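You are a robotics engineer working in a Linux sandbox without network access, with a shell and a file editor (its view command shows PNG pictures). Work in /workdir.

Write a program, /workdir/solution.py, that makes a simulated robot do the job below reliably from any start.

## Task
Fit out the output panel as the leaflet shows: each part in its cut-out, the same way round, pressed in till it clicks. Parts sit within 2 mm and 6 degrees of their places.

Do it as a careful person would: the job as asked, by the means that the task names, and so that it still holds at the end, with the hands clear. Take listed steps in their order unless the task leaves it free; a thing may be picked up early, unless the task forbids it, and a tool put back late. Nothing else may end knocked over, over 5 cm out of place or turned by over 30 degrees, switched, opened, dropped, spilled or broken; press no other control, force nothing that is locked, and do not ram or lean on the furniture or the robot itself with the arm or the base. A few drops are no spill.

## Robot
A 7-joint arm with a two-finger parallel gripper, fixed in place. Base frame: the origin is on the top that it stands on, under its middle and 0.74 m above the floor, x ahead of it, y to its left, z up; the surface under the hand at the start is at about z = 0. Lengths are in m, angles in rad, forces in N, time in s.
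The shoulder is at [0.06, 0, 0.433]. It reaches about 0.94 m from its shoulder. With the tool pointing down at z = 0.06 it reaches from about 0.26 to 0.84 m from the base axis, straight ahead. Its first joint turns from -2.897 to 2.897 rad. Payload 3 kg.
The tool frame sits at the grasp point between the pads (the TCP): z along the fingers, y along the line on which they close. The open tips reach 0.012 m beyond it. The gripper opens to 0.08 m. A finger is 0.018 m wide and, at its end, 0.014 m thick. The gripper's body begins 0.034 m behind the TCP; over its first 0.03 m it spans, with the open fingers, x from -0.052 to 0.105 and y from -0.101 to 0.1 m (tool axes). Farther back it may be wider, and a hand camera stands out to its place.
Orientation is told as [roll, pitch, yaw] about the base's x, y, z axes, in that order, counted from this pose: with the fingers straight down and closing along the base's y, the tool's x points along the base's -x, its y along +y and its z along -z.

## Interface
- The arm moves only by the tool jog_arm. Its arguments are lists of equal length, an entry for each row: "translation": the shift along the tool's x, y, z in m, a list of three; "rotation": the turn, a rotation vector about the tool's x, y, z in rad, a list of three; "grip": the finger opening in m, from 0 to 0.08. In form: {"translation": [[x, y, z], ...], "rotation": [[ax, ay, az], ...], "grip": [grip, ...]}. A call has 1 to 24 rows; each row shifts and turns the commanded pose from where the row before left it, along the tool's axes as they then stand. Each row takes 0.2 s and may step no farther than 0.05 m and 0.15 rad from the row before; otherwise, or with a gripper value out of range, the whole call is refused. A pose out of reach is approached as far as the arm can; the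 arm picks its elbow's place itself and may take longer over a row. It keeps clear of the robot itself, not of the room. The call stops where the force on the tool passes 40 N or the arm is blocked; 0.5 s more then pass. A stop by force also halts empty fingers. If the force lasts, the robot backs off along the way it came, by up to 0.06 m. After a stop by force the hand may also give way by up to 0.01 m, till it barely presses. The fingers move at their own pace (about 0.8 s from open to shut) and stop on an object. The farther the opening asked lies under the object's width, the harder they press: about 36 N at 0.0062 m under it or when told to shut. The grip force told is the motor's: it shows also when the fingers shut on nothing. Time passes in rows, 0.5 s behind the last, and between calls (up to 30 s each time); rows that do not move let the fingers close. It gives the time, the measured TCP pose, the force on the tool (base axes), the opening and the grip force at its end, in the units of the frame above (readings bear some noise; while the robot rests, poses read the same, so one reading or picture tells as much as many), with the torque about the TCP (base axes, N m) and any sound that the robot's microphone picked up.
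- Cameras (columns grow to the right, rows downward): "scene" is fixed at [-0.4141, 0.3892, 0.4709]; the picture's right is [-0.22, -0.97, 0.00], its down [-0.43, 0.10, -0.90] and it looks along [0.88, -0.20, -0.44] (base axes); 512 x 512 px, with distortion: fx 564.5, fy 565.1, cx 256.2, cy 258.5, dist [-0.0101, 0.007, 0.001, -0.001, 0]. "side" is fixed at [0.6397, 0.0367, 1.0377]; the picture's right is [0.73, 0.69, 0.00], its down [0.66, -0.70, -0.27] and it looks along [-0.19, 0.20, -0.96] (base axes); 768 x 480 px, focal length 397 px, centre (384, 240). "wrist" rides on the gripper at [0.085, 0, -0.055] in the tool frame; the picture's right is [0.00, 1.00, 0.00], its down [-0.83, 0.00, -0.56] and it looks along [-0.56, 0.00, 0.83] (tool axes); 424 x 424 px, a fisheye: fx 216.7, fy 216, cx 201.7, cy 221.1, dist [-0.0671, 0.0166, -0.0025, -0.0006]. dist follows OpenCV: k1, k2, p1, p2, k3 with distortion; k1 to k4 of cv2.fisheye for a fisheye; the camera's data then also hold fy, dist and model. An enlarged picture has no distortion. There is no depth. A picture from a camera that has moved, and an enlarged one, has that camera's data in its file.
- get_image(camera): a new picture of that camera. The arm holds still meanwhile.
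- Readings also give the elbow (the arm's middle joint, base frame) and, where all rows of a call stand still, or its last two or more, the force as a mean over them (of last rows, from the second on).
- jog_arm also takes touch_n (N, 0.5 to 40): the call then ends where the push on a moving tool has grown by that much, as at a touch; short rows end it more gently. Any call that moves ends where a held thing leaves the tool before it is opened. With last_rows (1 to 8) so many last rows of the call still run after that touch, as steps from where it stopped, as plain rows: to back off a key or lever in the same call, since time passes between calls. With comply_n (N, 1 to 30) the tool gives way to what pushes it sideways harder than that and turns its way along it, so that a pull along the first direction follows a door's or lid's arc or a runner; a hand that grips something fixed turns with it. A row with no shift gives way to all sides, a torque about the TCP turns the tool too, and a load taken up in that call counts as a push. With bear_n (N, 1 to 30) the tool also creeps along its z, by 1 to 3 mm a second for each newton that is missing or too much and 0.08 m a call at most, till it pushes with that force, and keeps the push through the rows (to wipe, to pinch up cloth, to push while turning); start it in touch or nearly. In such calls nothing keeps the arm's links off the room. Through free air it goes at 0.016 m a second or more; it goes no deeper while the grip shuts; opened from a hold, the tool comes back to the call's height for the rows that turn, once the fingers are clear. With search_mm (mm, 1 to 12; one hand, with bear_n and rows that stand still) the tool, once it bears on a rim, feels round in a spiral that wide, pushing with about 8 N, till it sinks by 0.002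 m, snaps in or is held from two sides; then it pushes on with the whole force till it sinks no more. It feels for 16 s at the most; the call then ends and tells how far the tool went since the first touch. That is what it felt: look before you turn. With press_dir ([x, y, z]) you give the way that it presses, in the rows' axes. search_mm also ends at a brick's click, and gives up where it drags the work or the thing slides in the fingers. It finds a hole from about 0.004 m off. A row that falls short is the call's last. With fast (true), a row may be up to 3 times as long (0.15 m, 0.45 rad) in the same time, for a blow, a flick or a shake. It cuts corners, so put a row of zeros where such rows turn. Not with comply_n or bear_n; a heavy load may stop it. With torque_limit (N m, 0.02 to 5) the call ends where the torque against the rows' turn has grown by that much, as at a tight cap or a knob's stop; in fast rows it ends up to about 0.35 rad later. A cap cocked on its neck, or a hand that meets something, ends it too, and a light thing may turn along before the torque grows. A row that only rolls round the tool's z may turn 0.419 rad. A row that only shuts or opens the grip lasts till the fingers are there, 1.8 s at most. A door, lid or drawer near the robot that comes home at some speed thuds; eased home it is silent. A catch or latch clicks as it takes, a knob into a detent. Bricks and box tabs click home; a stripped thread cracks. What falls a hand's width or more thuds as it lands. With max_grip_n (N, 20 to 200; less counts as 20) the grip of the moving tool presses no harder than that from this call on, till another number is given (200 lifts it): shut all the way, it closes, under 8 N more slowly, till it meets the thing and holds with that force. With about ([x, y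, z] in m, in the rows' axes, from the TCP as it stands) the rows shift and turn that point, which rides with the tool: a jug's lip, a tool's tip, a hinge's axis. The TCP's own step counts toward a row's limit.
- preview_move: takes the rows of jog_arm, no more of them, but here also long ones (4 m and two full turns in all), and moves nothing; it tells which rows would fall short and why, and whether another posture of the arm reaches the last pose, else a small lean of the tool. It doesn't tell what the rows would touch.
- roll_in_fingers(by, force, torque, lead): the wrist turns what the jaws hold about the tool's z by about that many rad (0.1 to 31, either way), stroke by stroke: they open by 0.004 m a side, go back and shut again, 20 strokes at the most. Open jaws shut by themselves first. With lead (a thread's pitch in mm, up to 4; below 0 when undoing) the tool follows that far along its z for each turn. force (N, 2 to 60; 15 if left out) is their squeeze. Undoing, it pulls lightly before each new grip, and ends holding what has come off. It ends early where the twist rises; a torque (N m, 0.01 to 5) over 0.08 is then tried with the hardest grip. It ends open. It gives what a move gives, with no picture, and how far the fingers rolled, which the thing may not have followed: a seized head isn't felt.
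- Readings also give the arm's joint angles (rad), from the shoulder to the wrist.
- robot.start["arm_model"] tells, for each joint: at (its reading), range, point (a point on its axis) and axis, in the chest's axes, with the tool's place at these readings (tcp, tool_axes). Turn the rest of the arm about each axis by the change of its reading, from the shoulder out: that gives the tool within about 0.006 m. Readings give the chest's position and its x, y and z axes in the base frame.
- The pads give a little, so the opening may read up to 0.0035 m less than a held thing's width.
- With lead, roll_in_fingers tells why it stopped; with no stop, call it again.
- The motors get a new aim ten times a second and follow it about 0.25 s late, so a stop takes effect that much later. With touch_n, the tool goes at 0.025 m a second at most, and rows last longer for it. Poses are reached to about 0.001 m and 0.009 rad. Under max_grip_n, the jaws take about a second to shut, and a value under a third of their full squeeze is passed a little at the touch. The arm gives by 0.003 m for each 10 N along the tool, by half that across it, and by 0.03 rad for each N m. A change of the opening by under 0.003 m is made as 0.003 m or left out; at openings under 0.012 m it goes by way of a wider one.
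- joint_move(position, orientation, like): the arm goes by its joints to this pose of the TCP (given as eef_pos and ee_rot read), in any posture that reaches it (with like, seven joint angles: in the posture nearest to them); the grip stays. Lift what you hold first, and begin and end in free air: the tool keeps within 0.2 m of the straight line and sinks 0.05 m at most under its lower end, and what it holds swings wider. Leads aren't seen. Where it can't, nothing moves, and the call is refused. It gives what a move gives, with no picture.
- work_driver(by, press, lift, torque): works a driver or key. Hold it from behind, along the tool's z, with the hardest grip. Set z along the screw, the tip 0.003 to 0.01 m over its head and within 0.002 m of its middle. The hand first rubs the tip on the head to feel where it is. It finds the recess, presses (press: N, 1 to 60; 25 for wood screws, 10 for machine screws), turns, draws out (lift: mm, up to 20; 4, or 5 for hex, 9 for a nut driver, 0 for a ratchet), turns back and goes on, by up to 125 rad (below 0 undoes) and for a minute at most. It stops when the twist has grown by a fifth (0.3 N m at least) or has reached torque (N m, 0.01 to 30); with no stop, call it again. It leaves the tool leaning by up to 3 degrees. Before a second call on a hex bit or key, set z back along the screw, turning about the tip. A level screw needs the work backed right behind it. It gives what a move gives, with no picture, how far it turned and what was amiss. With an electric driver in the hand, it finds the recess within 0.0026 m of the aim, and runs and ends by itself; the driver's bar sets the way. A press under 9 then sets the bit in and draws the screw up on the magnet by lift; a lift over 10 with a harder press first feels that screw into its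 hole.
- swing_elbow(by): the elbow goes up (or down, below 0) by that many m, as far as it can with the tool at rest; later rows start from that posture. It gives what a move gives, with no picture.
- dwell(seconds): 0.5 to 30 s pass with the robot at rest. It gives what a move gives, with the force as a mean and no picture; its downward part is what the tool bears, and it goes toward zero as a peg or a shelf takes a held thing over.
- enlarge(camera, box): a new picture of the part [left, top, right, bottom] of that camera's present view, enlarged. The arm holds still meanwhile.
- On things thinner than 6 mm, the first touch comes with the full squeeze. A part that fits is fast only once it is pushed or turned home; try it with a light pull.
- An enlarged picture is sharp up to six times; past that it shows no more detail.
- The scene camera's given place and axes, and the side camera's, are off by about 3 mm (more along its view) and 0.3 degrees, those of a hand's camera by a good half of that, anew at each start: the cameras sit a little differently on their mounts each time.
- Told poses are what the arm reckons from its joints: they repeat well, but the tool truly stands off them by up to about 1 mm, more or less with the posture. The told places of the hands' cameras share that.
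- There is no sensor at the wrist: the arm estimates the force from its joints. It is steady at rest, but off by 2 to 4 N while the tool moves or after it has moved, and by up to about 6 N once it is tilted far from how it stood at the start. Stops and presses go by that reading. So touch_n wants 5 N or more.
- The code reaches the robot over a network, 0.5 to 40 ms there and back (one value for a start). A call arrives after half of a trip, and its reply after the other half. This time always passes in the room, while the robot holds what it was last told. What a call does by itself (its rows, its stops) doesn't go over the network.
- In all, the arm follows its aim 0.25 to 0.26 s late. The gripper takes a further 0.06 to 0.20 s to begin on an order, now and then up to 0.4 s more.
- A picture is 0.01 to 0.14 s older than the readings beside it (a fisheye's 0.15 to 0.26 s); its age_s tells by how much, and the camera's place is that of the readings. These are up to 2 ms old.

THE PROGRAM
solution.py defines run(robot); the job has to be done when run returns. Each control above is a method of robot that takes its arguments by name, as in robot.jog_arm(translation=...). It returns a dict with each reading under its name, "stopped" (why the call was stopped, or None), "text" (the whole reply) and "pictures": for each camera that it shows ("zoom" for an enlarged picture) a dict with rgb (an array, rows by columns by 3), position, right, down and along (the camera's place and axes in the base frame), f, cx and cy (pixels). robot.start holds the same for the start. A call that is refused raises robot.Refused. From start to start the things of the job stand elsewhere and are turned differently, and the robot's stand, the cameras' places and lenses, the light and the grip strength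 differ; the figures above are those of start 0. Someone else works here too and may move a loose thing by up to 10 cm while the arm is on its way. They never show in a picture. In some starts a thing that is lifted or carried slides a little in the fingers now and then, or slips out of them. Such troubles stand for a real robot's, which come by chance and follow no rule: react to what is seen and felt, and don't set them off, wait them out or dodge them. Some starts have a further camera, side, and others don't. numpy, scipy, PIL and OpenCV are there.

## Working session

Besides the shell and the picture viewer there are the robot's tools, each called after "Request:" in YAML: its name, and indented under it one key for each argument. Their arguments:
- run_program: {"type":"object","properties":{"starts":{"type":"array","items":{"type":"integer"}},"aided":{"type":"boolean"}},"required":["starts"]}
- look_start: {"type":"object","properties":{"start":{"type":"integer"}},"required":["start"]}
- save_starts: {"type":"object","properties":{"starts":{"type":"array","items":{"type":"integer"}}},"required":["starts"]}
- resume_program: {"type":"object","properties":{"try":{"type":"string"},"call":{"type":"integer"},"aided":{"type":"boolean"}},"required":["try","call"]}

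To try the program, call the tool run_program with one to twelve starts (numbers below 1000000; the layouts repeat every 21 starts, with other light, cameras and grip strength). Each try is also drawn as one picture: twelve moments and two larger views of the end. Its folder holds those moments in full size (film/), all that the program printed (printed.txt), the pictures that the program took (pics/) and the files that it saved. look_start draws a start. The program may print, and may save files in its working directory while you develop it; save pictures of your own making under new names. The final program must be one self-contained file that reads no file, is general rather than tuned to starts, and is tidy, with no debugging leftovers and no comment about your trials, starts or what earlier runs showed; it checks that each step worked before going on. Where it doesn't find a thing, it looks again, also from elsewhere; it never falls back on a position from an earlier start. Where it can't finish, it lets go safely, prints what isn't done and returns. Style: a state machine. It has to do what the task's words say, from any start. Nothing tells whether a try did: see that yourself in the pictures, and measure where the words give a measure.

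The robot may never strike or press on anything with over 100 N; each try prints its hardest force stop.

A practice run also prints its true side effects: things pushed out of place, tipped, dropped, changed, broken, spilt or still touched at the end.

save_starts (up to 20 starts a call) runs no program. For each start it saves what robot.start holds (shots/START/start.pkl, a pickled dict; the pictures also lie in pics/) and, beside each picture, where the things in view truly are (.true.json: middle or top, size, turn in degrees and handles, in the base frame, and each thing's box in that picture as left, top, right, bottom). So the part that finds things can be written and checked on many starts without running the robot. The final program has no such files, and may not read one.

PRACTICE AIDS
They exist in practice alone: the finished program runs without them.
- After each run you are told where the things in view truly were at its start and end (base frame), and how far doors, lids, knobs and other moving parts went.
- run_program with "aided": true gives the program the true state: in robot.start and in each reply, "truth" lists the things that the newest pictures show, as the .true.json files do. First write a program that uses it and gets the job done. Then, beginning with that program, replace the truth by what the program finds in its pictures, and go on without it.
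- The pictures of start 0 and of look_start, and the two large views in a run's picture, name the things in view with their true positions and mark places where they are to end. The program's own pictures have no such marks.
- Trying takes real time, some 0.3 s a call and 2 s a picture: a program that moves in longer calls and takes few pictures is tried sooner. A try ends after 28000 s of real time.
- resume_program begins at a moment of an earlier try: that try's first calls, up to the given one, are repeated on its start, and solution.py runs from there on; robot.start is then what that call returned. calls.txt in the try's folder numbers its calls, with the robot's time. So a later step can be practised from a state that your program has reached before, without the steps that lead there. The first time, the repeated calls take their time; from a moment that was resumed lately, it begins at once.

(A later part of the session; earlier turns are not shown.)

View /workdir/v/m.png

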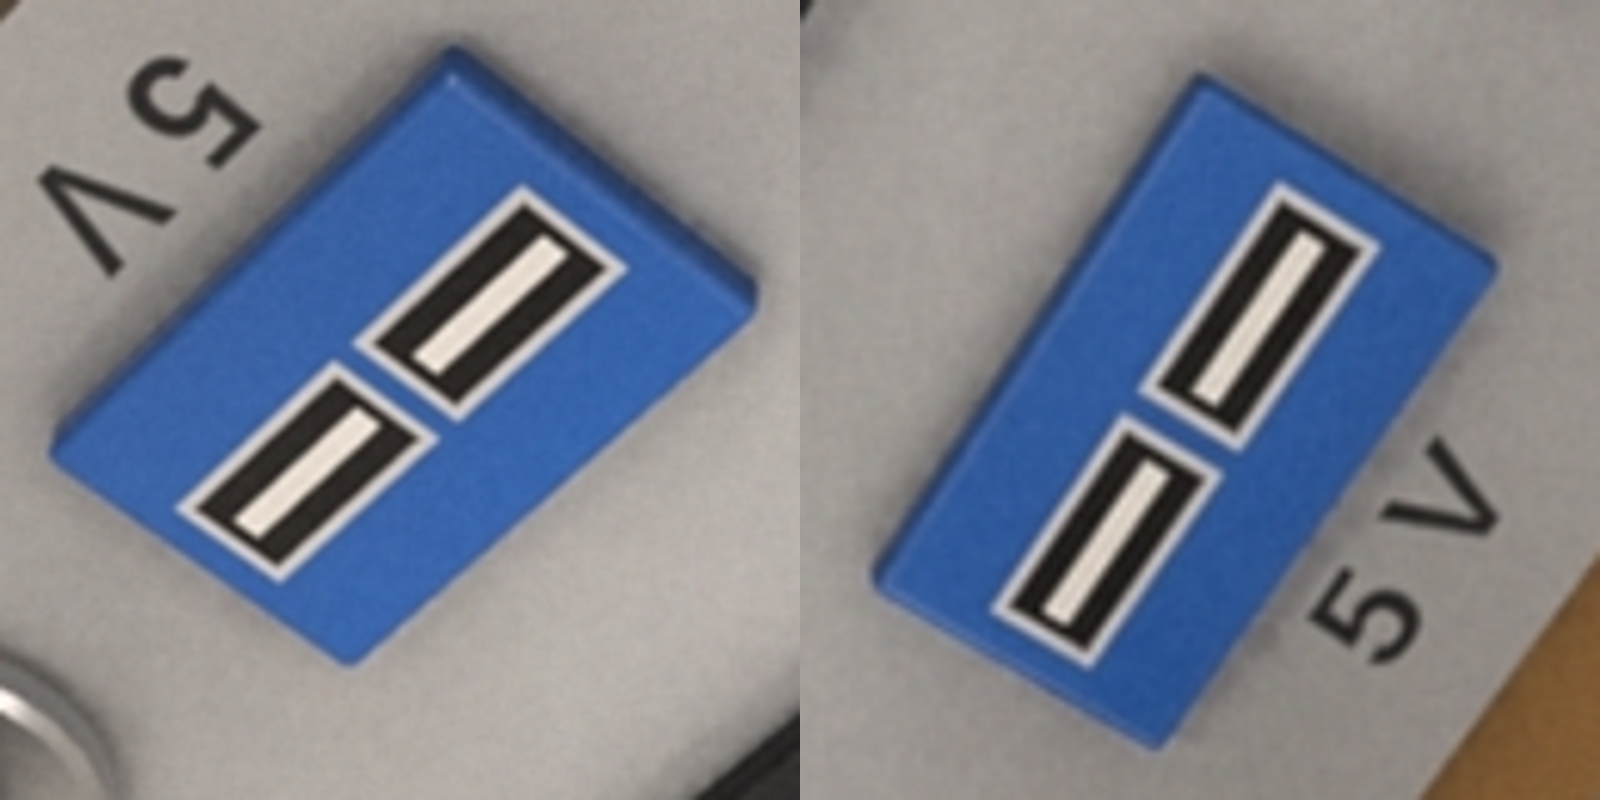

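```bash
cd /workdir; python dev/build.py; python dev/lint.py; wc -l solution.py; cat src/00_head.py src/10_geometry.py src/20_things.py src/40_vision.py
```

```text
undefined []
2315 solution.py
"""Fits out the output panel: finds the spilled parts, stands each one up, sets it into its
cut-out in the leaflet's order and presses it home.

Lengths are in m unless a name or a table says mm.  Poses are 4 x 4 matrices.
"""
from dataclasses import dataclass
from functools import cache, cached_property
from itertools import islice, product

import cv2
import numpy as np
from scipy.ndimage import gaussian_filter, maximum_filter
from scipy.sparse.csgraph import dijkstra
from scipy.spatial.transform import Rotation

MM = 1e-3
DEG = np.pi / 180
X, Y, Z = np.eye(3)
# ---------------------------------------------------------------------------------------------
# Poses
# ---------------------------------------------------------------------------------------------

def turn(vector):
    """Rotation matrix (or matrices) of a rotation vector."""
    vector = np.array(vector, float)
    return Rotation.from_rotvec(vector.reshape(-1, 3)).as_matrix().reshape(vector.shape + (3,))


def turn_vector(matrix):
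    return Rotation.from_matrix(matrix).as_rotvec()


def about_y(angle):
    c, s, one, zero = np.cos(angle), np.sin(angle), np.ones_like(angle), np.zeros_like(angle)
    return np.stack([c, zero, s, zero, one, zero, -s, zero, c], -1).reshape(np.shape(angle) + (3, 3))


def about_z(angle):
    c, s, one, zero = np.cos(angle), np.sin(angle), np.ones_like(angle), np.zeros_like(angle)
    return np.stack([c, -s, zero, s, c, zero, zero, zero, one], -1).reshape(np.shape(angle) + (3, 3))


def make_pose(rotation=np.eye(3), position=(0, 0, 0)):
    rotation, position = np.asarray(rotation, float), np.asarray(position, float)
    pose = np.zeros(np.broadcast_shapes(rotation.shape[:-2], position.shape[:-1]) + (4, 4))
    pose[..., :3, :3], pose[..., :3, 3], pose[..., 3, 3] = rotation, position, 1
    return pose


def shift(position):
    return make_pose(position=position)


def raised(pose, height):
    return shift(np.multiply.outer(height, Z)) @ pose


def invert(pose):
    back = np.swapaxes(pose[..., :3, :3], -1, -2)
    return make_pose(back, -(back @ pose[..., :3, 3:])[..., 0])


def carry(pose, points):
    """Points given in the frame of a pose, expressed in the frame that the pose is given in."""
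    points = np.asarray(points, float)
    if pose.ndim == 2:
        return points @ pose[:3, :3].T + pose[:3, 3]
    offset = pose[..., :3, 3] if points.ndim == 1 else pose[..., None, :3, 3]
    return points @ np.swapaxes(pose[..., :3, :3], -1, -2) + offset


def nudge(pose, step, pivot):
    """The pose shifted by step[:3] and turned by step[3:] about a point, in the outer frame."""
    rotation = turn(step[..., 3:])
    return make_pose(rotation, pivot + step[..., :3] - (rotation @ pivot[..., None])[..., 0]) @ pose


def length(vector):
    return np.linalg.norm(vector, axis=-1)


def unit(vector):
    vector = np.asarray(vector, float)
    return vector / np.maximum(length(vector), 1e-12)[..., None]


def angle_between(a, b):
    return np.arccos(np.clip(np.sum(unit(a) * unit(b), -1), -1, 1))


def pose_gap(a, b):
    """Distance and angle between two poses."""
    return length(a[:3, 3] - b[:3, 3]), length(turn_vector(a[:3, :3].T @ b[:3, :3]))


def sphere_points(count):
    index = np.arange(count) + 0.5
    height, azimuth = 1 - 2 * index / count, index * np.pi * (1 + 5 ** 0.5)
    radius = np.sqrt(1 - height ** 2)
    return np.c_[radius * np.cos(azimuth), radius * np.sin(azimuth), height]


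def grid(*axes):
    """Every combination of the values on the axes, one to a row."""
    return np.stack(np.meshgrid(*axes, indexing='ij'), -1).reshape(-1, len(axes))
# ---------------------------------------------------------------------------------------------
# The parts and the bench.  A part's frame lies in the middle of its foot with z through its face;
# fitted, it has the pallet's axes: x from the outlets to the switch, y towards the leaflet.
# ---------------------------------------------------------------------------------------------

BLACK, WHITE, RED, BLUE, GREEN, METAL, DISPLAY, TABLE, PALLET, TRAY, PANEL, HOLE, UNKNOWN = range(13)
PART_MATERIALS = 7
CHAMFER, CHAMFER_HEIGHT = 1.5, 3.0      # mm, at the foot of every part
PANEL_TOP = 48.0                        # mm


class Kind:
    """A type of part: a black body under a flange, both round or both square.  Measures in mm.

    `turns` is the number of ways in which it fits its cut-out; where it matters which, `cue` is
    the material of the marks that tell.  Where a control stands on the flange, `ledge` is how far
    the fingertips may reach in from its rim to press the part home.
    """

    def __init__(self, name, body, neck, flange, face, material, tops=(), marks=(),
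                 turns=1, cue=None, ledge=np.inf):
        self.name, self.body, self.neck, self.flange, self.face = name, body, neck, flange, face
        self.turns, self.cue, self.ledge = turns, cue, ledge
        self.round = len(body) == 1
        trunk = Block(BLACK, outline(body, 0, CHAMFER), outline(body, CHAMFER_HEIGHT), outline(body, neck))
        collar = Block(material, outline(flange, neck, 0.5), outline(flange, neck + 0.5),
                       outline(flange, face - 0.5), outline(flange, face, 0.5))
        self.shape = Shape([trunk, collar, *tops], marks)
        self.boxes = Boxes.around(self.shape.blocks)
        self.height = self.shape.corners[:, 2].max() / MM


OUTLET = Kind('mains outlet', (40, 40), 24, (46, 46), 28, WHITE, turns=4, cue=BLACK,
              marks=[(BLACK, rectangle(3, 9, 28, 0, 9)),
                     (BLACK, circle(5.8, 28, -10, -7, 12)), (BLACK, circle(5.8, 28, 10, -7, 12))])
METER = Kind('volt meter', (45, 26), 22.5, (50, 31), 25.7, BLACK, turns=2, cue=WHITE,
             marks=[(DISPLAY, rectangle(42, 20, 25.7)),
                    (WHITE, polygon([(14.5, -6.9), (16.1, -6.9), (13.3, 1.3), (11.6, 1.3)], 25.7)),     # the letter V
                    (WHITE, polygon([(14.7, -6.9), (16.3, -6.9), (19.2, 1.3), (17.5, 1.3)], 25.7))])
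MODULE = Kind('charging module', (31, 17), 26, (36, 22), 29.3, BLUE, turns=2,
              marks=[(METAL, rectangle(13.7, 6.4, 29.3, x)) for x in (-7.5, 7.5)])
ROCKER = Kind('rocker switch', (22, 28), 24, (26, 32), 27, BLACK, turns=2, cue=WHITE, ledge=2.3,
              tops=[Block(RED, rectangle(18, 12, 27, 0, -6), rectangle(18, 12, (33, 33, 29, 29), 0, -6)),
                    Block(RED, rectangle(18, 12, 27, 0, 6), rectangle(18, 12, 29, 0, 6))],
              marks=[(WHITE, rectangle(1.6, 6, 29, 0, 6.6))])
LAMP = Kind('pilot lamp', (13,), 24, (17,), 27, GREEN,
            tops=[Block(GREEN, circle(13.3, 27), circle(13.25, 30.3), circle(11, 33.2), circle(6, 34))])
BREAKER = Kind('reset breaker', (16,), 28, (22,), 32, METAL, ledge=4.0,
               tops=[Block(BLACK, circle(9.5, 32), circle(9.5, 38.3), circle(8.1, 39))])
KINDS = [OUTLET, METER, MODULE, ROCKER, LAMP, BREAKER]


@dataclass(frozen=True)
class Slot:
    """A cut-out, its place on the pallet in mm and the kind of part that belongs in it."""
    kind: Kind
    x: float
    y: float

    def rim(self, grown=0.0):
        return outline(self.kind.body, PANEL_TOP, -0.25 - grown, self.x, self.y)

    @property
    def seat(self):
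        """The pose of the fitted part on the pallet."""
        return shift(np.array([self.x, self.y, PANEL_TOP - self.kind.neck]) * MM)


SLOTS = [Slot(OUTLET, -90, -2), Slot(OUTLET, -32, -2), Slot(METER, 36, 22), Slot(MODULE, 36, -26),
         Slot(ROCKER, 98, 20), Slot(LAMP, 109, -27), Slot(BREAKER, 80, -27)]    # the leaflet's order

POCKETS = [rectangle(42, 42, 22, -250, 45), rectangle(42, 42, 22, -250, -45), rectangle(47, 28, 22, 225, 55),
           rectangle(33, 19, 22, 225, -5), rectangle(18, 18, 22, 225, -60), rectangle(24, 30, 22, 290, 55),
           rectangle(15, 15, 22, 292, -45)]
TABLE_TOP = box_block(TABLE, (-680, 680), (-390, 390), (-200, 0))
PALLET_BLOCKS = [box_block(PALLET, (-340, 340), (-120, 120), (0, 14)),
                 box_block(TRAY, (-290, -210), (-85, 85), (14, 22)),
                 box_block(TRAY, (190, 322), (-90, 90), (14, 22)),
                 box_block(TRAY, (-140, 140), (-66, 66), (14, 45))]
SHEET = box_block(PANEL, (-128, 128), (-54, 54), (44, PANEL_TOP))
FIXTURE = Shape([TABLE_TOP, *PALLET_BLOCKS, SHEET],
                marks=[(PALLET, ring) for ring in POCKETS] + [(HOLE, slot.rim(1)) for slot in SLOTS],
                edges=[block.edges for block in (*PALLET_BLOCKS, SHEET)], spacing=6 * MM)
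PANEL_EDGES = Shape([SHEET], spacing=1.5 * MM,
                    edges=[Edges.printed(SHEET.corners[4:]), *(Edges.opening(slot.rim(), 2 * MM) for slot in SLOTS)])
SHEET_SCREEN = Shape([SHEET], spacing=1.0)
FIXTURE_BOXES = Boxes.join([Boxes.around([*PALLET_BLOCKS, SHEET]),
                            Boxes.of(((-1500, 1500), (-1500, 1500), (-200, 0)),     # table
                                     ((-1500, 1500), (380, 600), (0, 1500)),        # wall behind
                                     ((660, 900), (-1500, 1500), (0, 1500)))])      # wall beside

# The leaflet's frame lies in the middle of its lower edge; the board leans back over its foot.
LEAFLET_LEAN = make_pose(turn(60 * DEG * X), 5 * MM * Z)
LEAFLET_FACE = carry(LEAFLET_LEAN, rectangle(420, 300, 0, 0, 150))
LEAFLET = Shape([Block(UNKNOWN, rectangle(420, 192, 0, 0, 96), LEAFLET_FACE)],
                edges=[Edges.printed(LEAFLET_FACE + 0.3 * MM * Z)], spacing=6 * MM)
LEAFLET_BOXES = Boxes.join([Boxes.of(((-213, 213), (-5, 304), (-10, 3))).at(LEAFLET_LEAN),
                            Boxes.of(((-213, 213), (0, 196), (0, 5)))])


def ground_map(holes=()):
    """Heights of the table, the pallet and what is fixed to it, on a 1 mm raster."""
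    heights = np.zeros((800, 1400), np.float32)
    for ring in (*(block.corners[4:] for block in (*PALLET_BLOCKS, SHEET)), *(p - 8 * MM * Z for p in POCKETS), *holes):
        corners = np.round(ring[:, :2] / MM + (700, 400)).astype(np.int32)
        cv2.fillConvexPoly(heights, corners, float(ring[0, 2]))
    return heights


GROUND = ground_map()
LOW_GROUND = cv2.erode(ground_map([slot.rim() - 30 * MM * Z for slot in SLOTS]), np.ones((5, 5)))


def ground_height(points, heights=GROUND):
    """Height of the ground under points in the pallet's frame."""
    return heights[np.clip(points[..., 1] / MM + 400.5, 0, 799).astype(int),
                   np.clip(points[..., 0] / MM + 700.5, 0, 1399).astype(int)]
# ---------------------------------------------------------------------------------------------
# Pictures, and fitting shapes to their edges
# ---------------------------------------------------------------------------------------------

class View:
    """A picture of the hand's camera; `mount` corrects the camera's told place."""

    def __init__(self, picture, mount, opening):
        self.rgb, self.opening = picture['rgb'], opening
        axes = np.array([picture['right'], picture['down'], picture['along']], float).T
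        self.told = make_pose(Rotation.from_matrix(axes).as_matrix(), picture['position'])
        self.pose = self.told @ mount
        self.tool = self.told @ invert(CAMERA_IN_TOOL)
        self.focal = np.array([picture['f'], picture.get('fy', picture['f'])], float)
        self.middle = np.array([picture['cx'], picture['cy']]) - 0.5
        self.fisheye = picture['dist'] if picture.get('model') == 'fisheye' else None
        self.size = np.array(self.rgb.shape[1::-1])
        self._tones = {}

    @property
    def eye(self):
        return self.pose[:3, 3]

    @cached_property
    def hand(self):
        """The hand as a shape that blocks the view, and its pose."""
        boxes = Boxes.join([HAND_BOXES.only([0]), finger_boxes(self.opening)])
        return boxes.grown(1.2 * MM).as_screen(), self.tool

    def project(self, points):
        local = (points - self.eye) @ self.pose[:3, :3]
        if self.fisheye is None:
            plane = local[..., :2] / np.maximum(local[..., 2:], 1e-4)
        else:
            angle = np.arctan2(length(local[..., :2]), local[..., 2])
            bent = angle * (1 + sum(k * angle ** (2 * i + 2) for i, k in enumerate(self.fisheye)))
            plane = unit(local[..., :2]) * bent[..., None]
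        return plane * self.focal + self.middle

    def rays(self, pixels):
        """Unit rays through pixels of an enlarged picture."""
        plane = (pixels - self.middle) / self.focal
        return unit(np.c_[plane, np.ones(len(plane))] @ self.pose[:3, :3].T)

    def contains(self, pixels, border=0.0):
        return ((pixels >= border) & (pixels <= self.size - 1 - border)).all(-1)

    def shows(self, points, screens=(), slack=1.5 * MM):
        """Which points lie in the picture, hidden neither by the hand nor by the screens."""
        shown = self.contains(self.project(points), 3)
        for screen, place in (self.hand, *screens):
            back = invert(place)
            shown[shown] = ~screen.hides(carry(back, self.eye), carry(back, points[shown]), slack)
        return shown

    def pixel_size(self, points):
        return float(np.mean((points - self.eye) @ self.pose[:3, 2]) / self.focal[0])

    def tones(self, blur):
        """The picture smoothed, on a scale on which dark and light edges weigh alike."""
        if blur not in self._tones:
            smooth = cv2.GaussianBlur(self.rgb.astype(np.float32), (0, 0), blur)
            self._tones[blur] = np.log(smooth + 20)
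        return self._tones[blur]


def sample(image, pixels):
    """Values of an image at pixels (any leading axes)."""
    flat = pixels.reshape(len(pixels), -1, 2).astype(np.float32)
    values = cv2.remap(image, flat, None, cv2.INTER_LINEAR, borderMode=cv2.BORDER_REPLICATE)
    return values.reshape(pixels.shape[:-1] + image.shape[2:])


@dataclass
class Matches:
    """Edge samples of a shape in one view, and where the picture has an edge across each."""
    view: View
    samples: np.ndarray
    pixels: np.ndarray
    across: np.ndarray
    weight: np.ndarray
    scale: float

    def errors(self, pose):
        """How far the samples lie off the picture's edges, in m at their distance."""
        off = self.view.project(carry(pose, self.samples)) - self.pixels
        return np.sum(off * self.across, 1) * self.scale


def match_edges(view, shape, pose, reach, screens):
    """Looks for the picture's edges within `reach` of the shape's; `screens` may hide it."""
    index = shape.visible_samples(carry(invert(pose), view.eye))
    index = index[view.shows(carry(pose, shape.samples[index]), screens)]
    if len(index) < 4:
        return None
    points = carry(pose, shape.samples[index])
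    pixels = view.project(points)
    along = unit(view.project(points + 0.1 * MM * shape.tangents[index] @ pose[:3, :3].T) - pixels)
    across = along[:, ::-1] * [1, -1]
    scale = view.pixel_size(points)
    radius = max(reach / scale, 2.0)
    step = 1.0 if radius < 14 else 2.0
    offsets = np.arange(-np.ceil(radius / step) - 2, np.ceil(radius / step) + 3) * step
    strip = (pixels[:, None, None] + across[:, None, None] * offsets[:, None, None]
             + along[:, None, None] * np.array([-2.5, 0, 2.5])[:, None])
    profile = sample(view.tones(step), strip).mean(2)
    slope = length(profile[:, 2:] - profile[:, :-2])
    before, here, after = slope[:, :-2], slope[:, 1:-1], slope[:, 2:]
    offsets = offsets[2:-2]
    floor = np.clip(3 * np.percentile(slope, 25), 0.02, 0.06)
    strength = np.clip((here - floor) / (here + 2 * floor), 0, 1) * ((here >= before) & (here > after))
    best = (strength * np.exp(-0.5 * (offsets / (0.7 * radius)) ** 2)).argmax(1)
    rows = np.arange(len(best))
    before, here, after = before[rows, best], here[rows, best], after[rows, best]
    fine = np.clip(0.5 * (before - after) / np.minimum(before - 2 * here + after, -1e-6), -0.5, 0.5)
    found = pixels + across * (offsets[best] + fine * step)[:, None]
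    return Matches(view, shape.samples[index], found, across, strength[rows, best], scale)


def match_views(views, shape, pose, reach, screens):
    return [m for m in (match_edges(view, shape, pose, reach, screens) for view in views) if m]


def robust_step(errors, weight, spread, stiffness, pull=0.0):
    """One reweighted Gauss-Newton step for a function of a few small numbers."""
    count = len(stiffness)
    base = errors(np.zeros(count))
    jacobian = np.array([(errors(e) - base) / 1e-5 for e in np.eye(count) * 1e-5]).T
    step = np.zeros(count)
    for _ in range(4):
        w = weight / (1 + ((base + jacobian @ step) / spread) ** 2) ** 2 / spread ** 2
        normal = jacobian.T @ (jacobian * w[:, None]) + np.diag(stiffness)
        step = -np.linalg.solve(normal, jacobian.T @ (w * base) + stiffness * pull)
    return step


def edge_support(found, errors):
    """The share of a shape's visible edges that the pictures bear out."""
    weight = np.concatenate([m.weight for m in found])
    tolerance = np.concatenate([np.full(len(m.weight), max(0.4 * MM, m.scale)) for m in found])
    return float(np.mean(np.minimum(3 * weight, 1) * np.exp(-0.5 * (errors / tolerance) ** 2)))


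def fit_edges(views, shape, pose, reaches_mm, screens=(), free=(1, 1, 1, 1, 1, 1), axes=np.eye(3)):
    """Refines a pose on the edges in the views; also tells the share of edges borne out.

    `free` tells along and about which of the `axes` the pose may change.
    """
    basis = np.kron(np.eye(2), axes)
    stiffness = np.where(free, [1 / (2 * MM) ** 2] * 3 + [1 / 0.1 ** 2] * 3, 1e16)
    support = 0.0
    for reach in np.array(reaches_mm) * MM:
        found = match_views(views, shape, pose, reach, screens)
        if not found:
            return pose, 0.0
        pivot = carry(pose, shape.middle)

        def errors(step):
            moved = nudge(pose, basis @ step, pivot)
            return np.concatenate([m.errors(moved) for m in found])

        step = robust_step(errors, np.concatenate([m.weight for m in found]), reach * 0.6, stiffness)
        support = edge_support(found, errors(step))
        pose = nudge(pose, basis @ step, pivot)
    return pose, support


def calibrate(views, pallet):
    """The pallet's pose, the camera's mount, and the share of the views that show the panel's edges well."""
    guesses = pallet @ shift(grid(range(-10, 11, 5), range(-10, 11, 5), [0]) * MM)
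    mount, found = np.eye(4), []
    for view in views:
        view.pose = view.told
        fits = [fit_edges([view], PANEL_EDGES, guess, (4, 3, 2, 1.4), free=(1, 1, 1, 0, 0, 1)) for guess in guesses]
        pose, support = fit_edges([view], PANEL_EDGES, max(fits, key=lambda fit: fit[1])[0], (1.4, 1, 0.7))
        if support > 0.8:
            found += match_views([view], PANEL_EDGES, pose, 0.5 * MM, ())

    def stepped(step):
        return nudge(pallet, step[:6], pallet[:3, 3]), mount @ make_pose(turn(step[9:]), step[6:9])

    def errors(step):
        moved, remounted = stepped(step)
        for view in views:
            view.pose = view.told @ remounted
        return np.concatenate([m.errors(moved) for m in found])

    spreads = np.array([9 * MM, 9 * MM, 1 * MM, 0.002, 0.002, 0.1, 2 * MM, 2 * MM, 3.5 * MM, 0.004, 0.004, 0.004])
    for spread in np.array([8, 4, 2, 1, 0.6, 0.4]) * MM if found else ():
        pull = np.r_[0, 0, pallet[2, 3], np.cross(Z, pallet[:3, 2]), mount[:3, 3], turn_vector(mount[:3, :3])]
        step = robust_step(errors, 0.02 * np.concatenate([m.weight for m in found]), spread, 1 / spreads ** 2, pull)
        pallet, mount = stepped(step)
    for view in views:
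        view.pose = view.told @ mount
    return pallet, mount, len(found) / max(len(views), 1)


def find_pallet(view):
    """Where the orange trays and the light panel are in a picture, and how well they show."""
    cell, count = 5 * MM, 360
    axis = (np.arange(count) - count // 2) * cell
    blue, green, red = cv2.split(view.tones(0.7)[..., ::-1])
    orange = np.clip((red - blue) / 0.4, 0, 1) * np.clip((green - blue) / 0.15, 0, 1)
    light = np.clip((np.minimum(red, blue) - np.median(green)) / 0.3, 0, 1)
    layers = []
    for image, height, inside in ((orange, 22 * MM, np.isclose(GROUND, 22 * MM)),
                                  (light, PANEL_TOP * MM, np.isclose(GROUND, PANEL_TOP * MM))):
        pixels = view.project(grid(axis, axis, [height])[:, [1, 0, 2]]).reshape(count, count, 2)
        inside = cv2.resize(inside.astype(np.float32), None, fx=MM / cell, fy=MM / cell, interpolation=cv2.INTER_AREA)
        around = cv2.dilate(inside, np.ones((9, 9))) - inside
        template = inside / inside.sum() - around / around.sum()
        layers.append((np.pad(sample(image, pixels) * view.contains(pixels), 75), template))
    best = (-np.inf, None)
    for yaw in np.arange(0, 360, 2.0):
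        warp = cv2.getRotationMatrix2D((139.5, 79.5), -yaw, 1) + [[0, 0, 75 - 139.5], [0, 0, 75 - 79.5]]
        score = sum(cv2.matchTemplate(plan, cv2.warpAffine(template, warp, (151, 151)), cv2.TM_CCORR)
                    for plan, template in layers) / 2
        row, column = np.unravel_index(score.argmax(), score.shape)
        if score[row, column] > best[0]:
            best = (score[row, column], make_pose(about_z(yaw * DEG), [axis[column], axis[row], 0]))
    return best[1], best[0]


def find_leaflet(views, pallet):
    """The pose of the leaflet, a light board behind the pallet, and the share of edges seen."""
    options = grid(np.arange(-260, 261, 12) * MM, np.arange(120, 301, 8) * MM, np.arange(-15, 16, 3) * DEG)
    poses = pallet @ make_pose(about_z(options[:, 2]), np.c_[options[:, :2], np.zeros(len(options))])
    along, up = np.linspace(-0.19, 0.19, 9), np.linspace(0.02, 0.2, 5)
    inner, outer = (carry(LEAFLET_LEAN, np.vstack([grid(along, [gap], [0]), grid([gap - 0.21, 0.21 - gap], up, [0])]))
                    for gap in (0.008, -0.008))
    score = np.zeros(len(poses))
    for view in views:
        light = cv2.GaussianBlur(view.tones(1.0).min(2), (0, 0), 1.5)
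        inside, outside = (view.project(carry(poses, points)) for points in (inner, outer))
        step = np.clip(sample(light, inside) - sample(light, outside), -0.6, 0.6)
        score += np.sum(step * (view.contains(inside) & view.contains(outside)), 1)
    return fit_edges(views, LEAFLET, poses[score.argmax()], (10, 7, 5, 4), free=(1, 1, 0, 0, 0, 1))
```

```bash
cd /workdir; cat src/50_bench.py src/55_recognition.py
```

```text
# ---------------------------------------------------------------------------------------------
# What is known of the bench
# ---------------------------------------------------------------------------------------------

STAND = STAND_BOXES.grown(3 * MM).as_screen()
LEAFLET_ZONE = Boxes.of(((-450, 450), (130, 400), (0, 280)))


@dataclass(eq=False)
class Part:
    kind: Kind
    pose: np.ndarray
    facing_known: bool = False

    @property
    def centre(self):
        return carry(self.pose, self.kind.shape.middle)

    @property
    def tilt(self):
        return angle_between(self.pose[:3, 2], Z)

    @property
    def boxes(self):
        return self.kind.boxes.at(self.pose)


class Bench:
    """The places of the pallet, the leaflet and the parts, as last seen.

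    `white` is the panel's colour in the pictures; `tried` holds the tool poses tried for this cut-out.
    """

    def __init__(self, pallet):
        self.pallet = pallet
        self.leaflet = None
        self.white = None
        self.loose = []
        self.fitted = {}
        self.tried = []

    def point(self, x, y, z):
        """A point given in mm on the pallet."""
        return carry(self.pallet, np.array([x, y, z]) * MM)

    @property
    def panel_halves(self):
        return [self.point(x, 0, PANEL_TOP) for x in (-60, 70)]

    def parts(self, without=()):
        return [part for part in (*self.loose, *self.fitted.values()) if part not in without]

    def needed(self, kind):
        """How many parts of a kind are still to be fitted."""
        return sum(slot.kind is kind and slot not in self.fitted for slot in SLOTS)

    def missing(self, kind):
        """How many of those have not been found."""
        return self.needed(kind) - sum(part.kind is kind for part in self.loose)

    def has_room(self, part):
        """Whether a part could lie where it seems to, clear of the middles of the others."""
        return all(length(part.centre - other.centre) > 12 * MM for other in self.parts())

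    def add(self, part, keep=()):
        """Notes a loose part; if there is one too many of its kind, the nearest older one has moved."""
        if not self.missing(part.kind):
            self.loose.remove(min((other for other in self.loose if other.kind is part.kind and other not in keep),
                                  key=lambda other: length(other.centre - part.centre)))
        self.loose.append(part)

    def scenery(self, without=()):
        """Everything that shows in pictures, as shapes with their poses."""
        fixed = [(FIXTURE, self.pallet), (STAND, np.eye(4))]
        if self.leaflet is not None:
            fixed.append((LEAFLET, self.leaflet))
        return fixed + [(part.kind.shape, part.pose) for part in self.parts(without)]

    def obstacles(self, without=()):
        leaflet = LEAFLET_ZONE.at(self.pallet) if self.leaflet is None else LEAFLET_BOXES.at(self.leaflet)
        return Boxes.join([FIXTURE_BOXES.at(self.pallet), STAND_BOXES, leaflet]
                          + [part.boxes for part in self.parts(without)])

    def staleness(self, tools):
        """For each tool pose, a cost for how often much the same has been tried; inf if too often."""
        tried = np.reshape(self.tried, (-1, 1, 4, 4))
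        alike = ((length((tools - tried)[..., :3, 3]) < 8 * MM) & (length((tools - tried)[..., :3, 1]) < 0.3)
                 & (length((tools - tried)[..., :3, 2]) < 0.3))
        return np.array([0, 4, 8, np.inf])[np.minimum(alike.sum(0), 3)]

    def in_sight(self, eyes, points):
        """Which points (columns) the fixed things leave in sight of which eyes (rows)."""
        origins, ends = np.repeat(eyes, len(points), 0), np.tile(points, (len(eyes), 1))
        clear = np.ones(len(ends), bool)
        for shape, pose in self.scenery(without=self.parts()):
            back = invert(pose)
            depth = shape.cast(carry(back, origins), unit(ends - origins) @ back[:3, :3].T)[0]
            clear &= depth > length(ends - origins) - 8 * MM
        return clear.reshape(len(eyes), -1)
# ---------------------------------------------------------------------------------------------
# Telling the parts by their colours and shapes
# ---------------------------------------------------------------------------------------------

# Middle and spread of brightness, red over green and blue over green: logarithms against the panel.
COLOURS = [(BLACK, -1.75, 0.28, 0.00, 0.050, -0.01, 0.030), (BLACK, -1.20, 0.26, 0.02, 0.014, 0.015, 0.012),
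           (WHITE, 0.18, 0.20, 0.02, 0.012, -0.04, 0.016),
           (RED, -1.10, 0.30, 1.45, 0.280, 0.01, 0.040), (RED, -0.55, 0.25, 0.85, 0.200, -0.015, 0.020),
           (BLUE, -1.05, 0.28, -0.57, 0.150, 0.52, 0.060), (BLUE, -0.50, 0.20, -0.40, 0.110, 0.46, 0.080),
           (GREEN, -1.10, 0.32, -1.14, 0.180, -0.68, 0.060), (GREEN, -0.65, 0.26, -0.75, 0.140, -0.53, 0.080),
           (METAL, -0.40, 0.45, 0.00, 0.050, -0.02, 0.030),
           (DISPLAY, -1.00, 0.28, 0.27, 0.110, 0.01, 0.015),
           (TABLE, -0.85, 0.32, -0.27, 0.038, -0.095, 0.018),
           (PALLET, -0.65, 0.33, -0.073, 0.014, 0.048, 0.015),
           (TRAY, -0.55, 0.30, 0.27, 0.018, -0.46, 0.035),
           (PANEL, -0.04, 0.17, 0.00, 0.009, 0.00, 0.010)]
RASTER = 140
SIGHT_LINES = sphere_points(300)


def render(view, scenery, depth=None, material=None):
    """Distance and material of what a view should show, on the raster; may add to earlier ones."""
    rays = view.rays((grid(np.arange(RASTER), np.arange(RASTER))[:, ::-1] + 0.5) * view.size / RASTER - 0.5)
    depth = np.full(len(rays), np.inf) if depth is None else depth.copy()
    material = np.full(len(rays), UNKNOWN) if material is None else material.copy()
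    for shape, pose in scenery:
        back = invert(pose)
        distance, found, _ = shape.cast(carry(back, view.eye), rays @ back[:3, :3].T)
        nearer = distance < depth
        depth[nearer], material[nearer] = distance[nearer], found[nearer]
    return depth, material


def coarse_picture(view):
    return cv2.resize(view.rgb.astype(np.float32), (RASTER, RASTER), interpolation=cv2.INTER_AREA).reshape(-1, 3)


def panel_colour(views, bench):
    return np.median(np.vstack([coarse_picture(view)[render(view, [*bench.scenery(), view.hand])[1] == PANEL]
                                for view in views]), 0)


class Evidence:
    """How far each pixel of a view speaks for each of the parts' materials against what is known."""

    def __init__(self, view, bench, without=()):
        self.view, self.place = view, tuple(view.eye)
        value = coarse_picture(view) / bench.white + 0.05
        red, green, blue = np.log(value).T
        features = np.array([(red + green + blue) / 3, red - green, blue - green])
        self.likelihood = np.zeros((UNKNOWN, RASTER * RASTER), np.float32)
        for material, *numbers in COLOURS:
            middle, spread = np.reshape(numbers, (3, 2, 1)).transpose(1, 0, 2)
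            spread = np.hypot(spread, 0.005 / value.min(1))
            misfit = np.sum(((features - middle) / spread) ** 2, 0)
            self.likelihood[material] += (1 + misfit / 6) ** -4.5 / spread.prod(0)
        self.fixed = render(view, [*bench.scenery(without=bench.parts()), view.hand])
        scale = RASTER / view.size[0]
        lens = np.array([[view.focal[0], 0, view.middle[0] + 0.5],
                         [0, view.focal[1], view.middle[1] + 0.5],
                         [0, 0, 1 / scale]])
        self.projection = scale * lens @ invert(view.pose)[:3]
        self.weigh(bench.parts(without))

    def weigh(self, parts):
        """Sets the scores, taking these parts as known."""
        self.depth, expected = render(self.view, [(p.kind.shape, p.pose) for p in parts], *self.fixed)
        cell = self.view.size[0] / RASTER / self.view.focal[0] * np.median(np.minimum(self.depth, 1))
        patch = np.ones((2 * int(np.ceil(1.5 * MM / cell)) + 1,) * 2, np.uint8)
        about = np.array([cv2.dilate((expected == m).astype(np.uint8).reshape(RASTER, RASTER), patch).ravel()
                          for m in range(UNKNOWN + 1)])
        about[[TABLE, TRAY]] = 1
        about[[BLACK, METAL, DISPLAY, PALLET, PANEL]] |= about[HOLE]
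        known = (self.likelihood * about[:UNKNOWN]).max(0)
        own = self.likelihood[:PART_MATERIALS]
        best = own.max(0)
        scores = (own - known - 0.3 * (best - own)) / (best + known + 4)
        scores[:, about[UNKNOWN] > 0] = np.minimum(scores[:, about[UNKNOWN] > 0], 0) * 0.5
        scores[:, expected == UNKNOWN] = 0
        scores = scores.reshape(-1, RASTER, RASTER)
        scores = np.minimum(scores, cv2.morphologyEx(scores.max(0), cv2.MORPH_OPEN, np.ones((3, 3))))
        self.scores = np.pad(scores, ((0, 0), (1, 1), (1, 1))).reshape(PART_MATERIALS, -1)
        blind = (about[:PART_MATERIALS] & (expected == HOLE)).reshape(-1, RASTER, RASTER)
        self.blind = np.pad(blind, ((0, 0), (1, 1), (1, 1))).reshape(PART_MATERIALS, -1)
        self.depth = np.pad(self.depth.reshape(RASTER, RASTER), 1).ravel().astype(np.float32)

    def cells(self, poses, points):
        """Index of the raster cell for points (3 x m) at each pose; cells outside lie on a blank rim."""
        matrix = (self.projection @ poses).astype(np.float32)
        u, v, w = np.moveaxis(matrix[..., :3] @ points + matrix[..., 3:], -2, 0)
        w = np.maximum(w, 1e-3)
        return (np.clip(v / w + 1, 0, RASTER + 1).astype(np.int32) * (RASTER + 2)
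                + np.clip(u / w + 1, 0, RASTER + 1).astype(np.int32))


class Skin:
    """Points spread over a shape, and the area that each stands for along each line of sight."""

    def __init__(self, shape, count):
        size = np.ptp(shape.corners, axis=0)
        area = 2 * np.sum(size * np.roll(size, 1)) / count
        points, materials, normals = [], [], []
        for axis, sign in product(range(3), (1, -1)):
            share = int(round(np.prod(size) / size[axis] / area))
            spread = np.c_[np.full(share, sign), (np.arange(share) + 0.5) / share - 0.5,
                           (np.arange(share) * 0.618034 + 0.3) % 1 - 0.5]
            origins = shape.middle + np.roll(spread, axis, 1) * size
            directions = np.tile(-sign * np.eye(3)[axis], (share, 1))
            depth, material, normal = shape.cast(origins, directions)
            keep = np.isfinite(depth) & (np.abs(normal).argmax(1) == axis)
            points.append(origins[keep] + directions[keep] * depth[keep, None])
            materials.append(material[keep])
            normals.append(normal[keep] / np.abs(normal[keep, axis, None]))
        points, self.materials, normals = (np.concatenate(a) for a in (points, materials, normals))
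        hidden = np.array([shape.hides(shape.middle + line, points) for line in SIGHT_LINES])
        self.areas = (np.maximum(SIGHT_LINES @ normals.T, 0) * ~hidden * area / MM ** 2).astype(np.float32)
        self.points = points.T.astype(np.float32)
        self.middle = shape.middle

    def seen(self, poses, item):
        """For each pose, the raster cells of the points in one view and the areas that they show."""
        towards = item.view.eye - carry(poses, self.middle)
        sight = np.einsum('ni,nij->nj', unit(towards), poses[:, :3, :3])
        distance = length(towards)[:, None] - (sight @ (self.points - self.middle[:, None])) - 4 * MM
        cells = item.cells(poses, self.points)
        return cells, self.areas[(sight @ SIGHT_LINES.T).argmax(1)] * (distance < item.depth[cells])

    def borne_out(self, poses, evidence):
        """For each pose, the area in mm2 that a view bears out on average."""
        total = 0
        for item in evidence:
            cells, areas = self.seen(poses, item)
            total = total + np.einsum('nm,nm->n', areas, item.scores[self.materials, cells])
        return total / len(evidence)

    def agreement(self, pose, evidence):
        """The area that a view bears out on average for one pose, and the area that it could."""
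        total = 0
        for item in evidence:
            cells, areas = self.seen(pose[None], item)
            total += np.sum(areas * (1 - 0.8 * item.blind[self.materials, cells]))
        return self.borne_out(pose[None], evidence)[0], total / len(evidence)


@cache
def skin_of(kind, count):
    return Skin(kind.shape, count)


def unrest(poses, kind, pallet):
    """How far poses sink into the ground, or float over it, in mm."""
    on_pallet = invert(pallet) @ poses
    points = carry(on_pallet, skin_of(kind, 60).points.T)
    sunk = (ground_height(points, LOW_GROUND) - points[..., 2]).max(1)
    return np.maximum(sunk / MM - 1, 0) + 0.3 * np.maximum(-sunk / MM - 6, 0)


def search_poses(kind, seed, evidence, pallet, rng):
    """The few poses of a kind of part near a point that best fit the colours in the views."""
    middle = kind.shape.middle

    def merit(poses, count):
        at_rest = 1 - 0.03 * np.minimum(unrest(poses, kind, pallet), 25)
        return skin_of(kind, count).borne_out(poses, evidence) * at_rest

    def climb(poses, rounds, count):
        for keep, reach in rounds:
            poses = poses[np.argsort(-merit(poses, count))[:keep]]
            spread = np.repeat([reach * MM, 1.4 * reach * MM / kind.shape.radius], 3)
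            steps = rng.normal(size=(len(poses), 16, 6)) * spread
            steps *= rng.random(steps.shape) < 0.6
            steps[:, 0] = 0
            tried = nudge(poses[:, None], steps, carry(poses, middle)[:, None])
            poses = tried[np.arange(len(poses)), merit(tried.reshape(-1, 4, 4), count).reshape(-1, 16).argmax(1)]
        return poses[np.argsort(-merit(poses, count))]

    count = 300 if kind.round else 900
    turns = Rotation.random(count, random_state=rng).as_matrix()
    poses = make_pose(turns, seed + rng.normal(size=(count, 3)) * 3 * MM) @ shift(-middle)
    poses = climb(poses, ((30, 4), (24, 3), (16, 3), (12, 2), (8, 2), (6, 1.5), (4, 1)), 150)
    flips = shift(middle) @ make_pose(Rotation.create_group('O').as_matrix()) @ shift(-middle)
    poses = np.concatenate([poses[0] @ flips, poses[1:]])
    return climb(poses, ((14, 1.5), (12, 1.5), (10, 1), (8, 1), (8, 0.7), (8, 0.5)), 400)


def find_seeds(evidence, bench, low, high):
    """Points between two corners (on the pallet, mm) where the views agree on something unknown."""
    axes = [np.arange(a, b, 3) for a, b in zip(low, high)]
    points = grid(*axes) * MM
    free = points[:, 2] > ground_height(points) + 2 * MM
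    points = carry(bench.pallet, points)
    votes = {}
    for item in evidence:
        cells = item.cells(np.eye(4), points.T.astype(np.float32))
        seen = length(points - item.view.eye) < item.depth[cells]
        vote = np.where(seen, item.scores.max(0)[cells], np.nan)
        votes[item.place] = np.fmax(votes.get(item.place, vote), vote)
    votes = np.nan_to_num(np.array(list(votes.values())))
    solid = free & (np.sum(votes > 0.3, 0) >= 2) & (votes.min(0) > -0.3)
    density = gaussian_filter(solid.reshape([len(a) for a in axes]).astype(np.float32), 2.0, mode='constant')
    peaks = (density == maximum_filter(density, 9)) & (density > 0.12)
    seeds = []
    for index in sorted(np.flatnonzero(peaks), key=lambda i: -density.flat[i]):
        seed = points[index]
        for _ in range(3):
            seed = points[solid & (length(points - seed) < 20 * MM)].mean(0)
        if all(length(seed - other) > 15 * MM for other in seeds):
            seeds.append(seed)
    return seeds


def best_views(evidence, point):
    """Of the views from each place, the one that shows the surroundings of a point best."""
    around = point + 25 * MM * sphere_points(12)
    chosen = {}
    for item in sorted(evidence, key=lambda e: e.view.pixel_size(point) / (0.01 + e.view.shows(around).mean()) ** 3):
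        if item.view.contains(item.view.project(point)):
            chosen.setdefault(item.place, item)
    return list(chosen.values())


@dataclass
class Finding:
    """A guess at a part: the area in mm2 and the shares of area and edges that views bear out."""
    part: Part
    area: float
    agreement: float
    support: float

    @property
    def merit(self):
        return self.area * (self.support + 0.1)

    @property
    def convincing(self):
        return self.area > 90 and self.agreement > 0.4 and self.support > 0.42 and self.agreement + self.support > 1.0


def examine(seed, kinds, evidence, bench, rng):
    """The best guesses at what lies at a point."""
    views, findings = [item.view for item in evidence], []
    searched = {kind: search_poses(kind, seed, evidence, bench.pallet, rng) for kind in kinds}
    areas = {kind: skin_of(kind, 400).borne_out(poses, evidence) for kind, poses in searched.items()}
    for kind, poses in searched.items():
        tried = []
        for pose, area in zip(poses, areas[kind]):
            same = any(pose[:3, 2] @ old[:3, 2] > 0.97 and (kind.round or abs(pose[:3, 0] @ old[:3, 0]) > 0.97)
                       for old in tried)
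            if same or len(tried) == 4 or area < max(0.8 * areas[kind][0], 0.5 * max(a[0] for a in areas.values())):
                continue
            tried.append(pose)
            pose, support = fit_edges(views, kind.shape, pose, (2, 1.5, 1, 0.7), bench.scenery())
            area, shown = skin_of(kind, 400).agreement(pose, evidence)
            findings.append(Finding(Part(kind, pose), area, area / max(shown, 1), support))
    return findings


def mark_contrast(kind, pose, views, screens):
    """How clearly the marks that tell a part's facing stand out where this pose puts them."""
    rings = [ring for material, ring in kind.shape.marks if material == kind.cue]
    inner = carry(pose, np.vstack([(ring + ring.mean(0)) / 2 for ring in rings]))
    outer = carry(pose, np.vstack([(ring + np.roll(ring, -1, 0)) / 2
                                   + 1.6 * MM * unit(np.cross(np.roll(ring, -1, 0) - ring, Z)) for ring in rings]))
    steps = [sample(view.tones(1.0), view.project(inner)).mean() - sample(view.tones(1.0), view.project(outer)).mean()
             for view in views if unit(view.eye - inner[0]) @ pose[:3, 2] > 0.3
             and view.shows(inner, [*screens, (kind.shape, pose)]).all()]
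    return (1 if kind.cue == WHITE else -1) * np.mean(steps) if steps else 0.0


def settle_facing(part, views, screens):
    """Turns a part's pose about its axis to the way round that its marks show, if they do."""
    kind = part.kind
    if kind.cue is None:
        part.facing_known = True
        return
    ways_round = part.pose @ make_pose(about_z(2 * np.pi * np.arange(kind.turns) / kind.turns))
    poses = [fit_edges(views, kind.shape, pose, (1, 0.7), screens)[0] for pose in ways_round]
    contrasts = np.array([mark_contrast(kind, pose, views, screens) for pose in poses])
    second, first = np.sort(contrasts)[-2:]
    part.facing_known = first > 0.12 and first > 2 * second
    if part.facing_known:
        part.pose = poses[contrasts.argmax()]


def interpret(views, bench, middle, reach, rng):
    """Renews what is known of the loose parts within `reach` (x, y in mm) of a point on the pallet.

    Returns the parts found and the points at which something stays unexplained.
    """
    def on_pallet(point):
        return carry(invert(bench.pallet), point)[:2] / MM

    def inside(part, border):
        return np.all(np.abs(on_pallet(part.centre) - on_pallet(middle)) < np.array(reach) - border)

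    def plausible(guess):
        part = guess.part
        return (guess.convincing and part.kind in kinds and inside(part, 2) and bench.has_room(part)
                and unrest(part.pose[None], part.kind, bench.pallet)[0] < 3)

    if len({tuple(view.eye) for view in views}) < 2:
        return [], []
    doubted = [part for part in bench.loose if inside(part, 10)]
    bench.loose = [part for part in bench.loose if part not in doubted]
    evidence = [Evidence(view, bench) for view in views]
    found, examined = [], {}
    while True:
        kinds = [kind for kind in KINDS if bench.needed(kind) > sum(part.kind is kind for part in found)]
        seeds = find_seeds(evidence, bench, np.r_[on_pallet(middle) - reach, 3], np.r_[on_pallet(middle) + reach, 88])
        leaders = []
        for seed in seeds[:8] if kinds else ():
            if tuple(seed) not in examined:
                examined[tuple(seed)] = examine(seed, kinds, best_views(evidence, seed), bench, rng)
            leaders += sorted(filter(plausible, examined[tuple(seed)]), key=lambda guess: guess.merit)[-1:]
        if not leaders:
            break
        part = max(leaders, key=lambda guess: guess.agreement + guess.support).part
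        settle_facing(part, [item.view for item in best_views(evidence, part.centre)], bench.scenery())
        bench.add(part, keep=found)
        found.append(part)
        for item in evidence:
            item.weigh(bench.parts())
    for part in doubted:
        area, shown = skin_of(part.kind, 400).agreement(part.pose, evidence)
        if bench.missing(part.kind) and bench.has_room(part) and area >= 0.35 * shown:
            bench.add(part)
    return found, seeds


def find_in_hand(view, part, likely, bench):
    """The pose of a held part, at one of the `likely` poses or slid from there, and its edge support.

    One picture tells little of distance and slant, so a change in them has to earn its place.
    """
    kind, across, pads = part.kind, view.tool[:3, 1], carry(view.tool, 4 * MM * Z)
    sight = unit(np.cross(across, np.cross(pads - view.eye, across)))
    axes = np.c_[np.cross(across, sight), across, sight]

    def refined(guess, turns):
        return fit_edges([view], kind.shape, guess, (2.5, 1.5, 1, 0.6), (), (1, 1, 0, turns, turns, turns), axes)

    def change(a, b):
        """How far the part has moved level and upright between two poses, and how far it has turned."""
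        moved = carry(b @ invert(a), pads) - pads
        return length(moved[:2]), abs(moved[2]), angle_between(a[:3, 2], b[:3, 2]) if kind.round else pose_gap(a, b)[1]

    def merit(fit):
        return fit[1] - min(np.dot(change(pose, fit[0]), [0.035 / MM, 0.012 / MM, 0.009 / DEG]) for pose in likely)

    slides = np.arange(-14, 15, 2) * MM
    aside, away, swing = grid(slides, slides, np.arange(-36, 37, 9) * DEG).T
    steps = np.c_[np.c_[aside, 0 * aside, away] @ axes.T, np.outer(swing, across)]
    poses = nudge(likely[0], steps, pads)
    area = skin_of(kind, 400).borne_out(poses, [Evidence(view, bench, without=[part])])
    guesses = [*likely, *raised(likely[0], -np.arange(2, 11, 2) * MM)]
    for _ in range(5):
        guesses.append(poses[area.argmax()])
        area[length((steps - steps[area.argmax()]) * [1, 1, 1, 0.025, 0.025, 0.025]) < 5 * MM] = -np.inf
    fits = [refined(guess, turns) for guess in guesses for turns in (0, 1)]
    leader = max(fits, key=merit)[0]
    fits += [refined(shift(away * MM * sight) @ leader, turns) for away in (-4, -2, 2, 4) for turns in (0, 1)]
    pose, support = max(fits, key=merit)
    polished = fit_edges([view], kind.shape, pose, (1, 0.7, 0.5))
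    return polished if np.all(np.less(change(pose, polished[0]), (1.2 * MM, 1.2 * MM, 2.5 * DEG))) else (pose, support)
```

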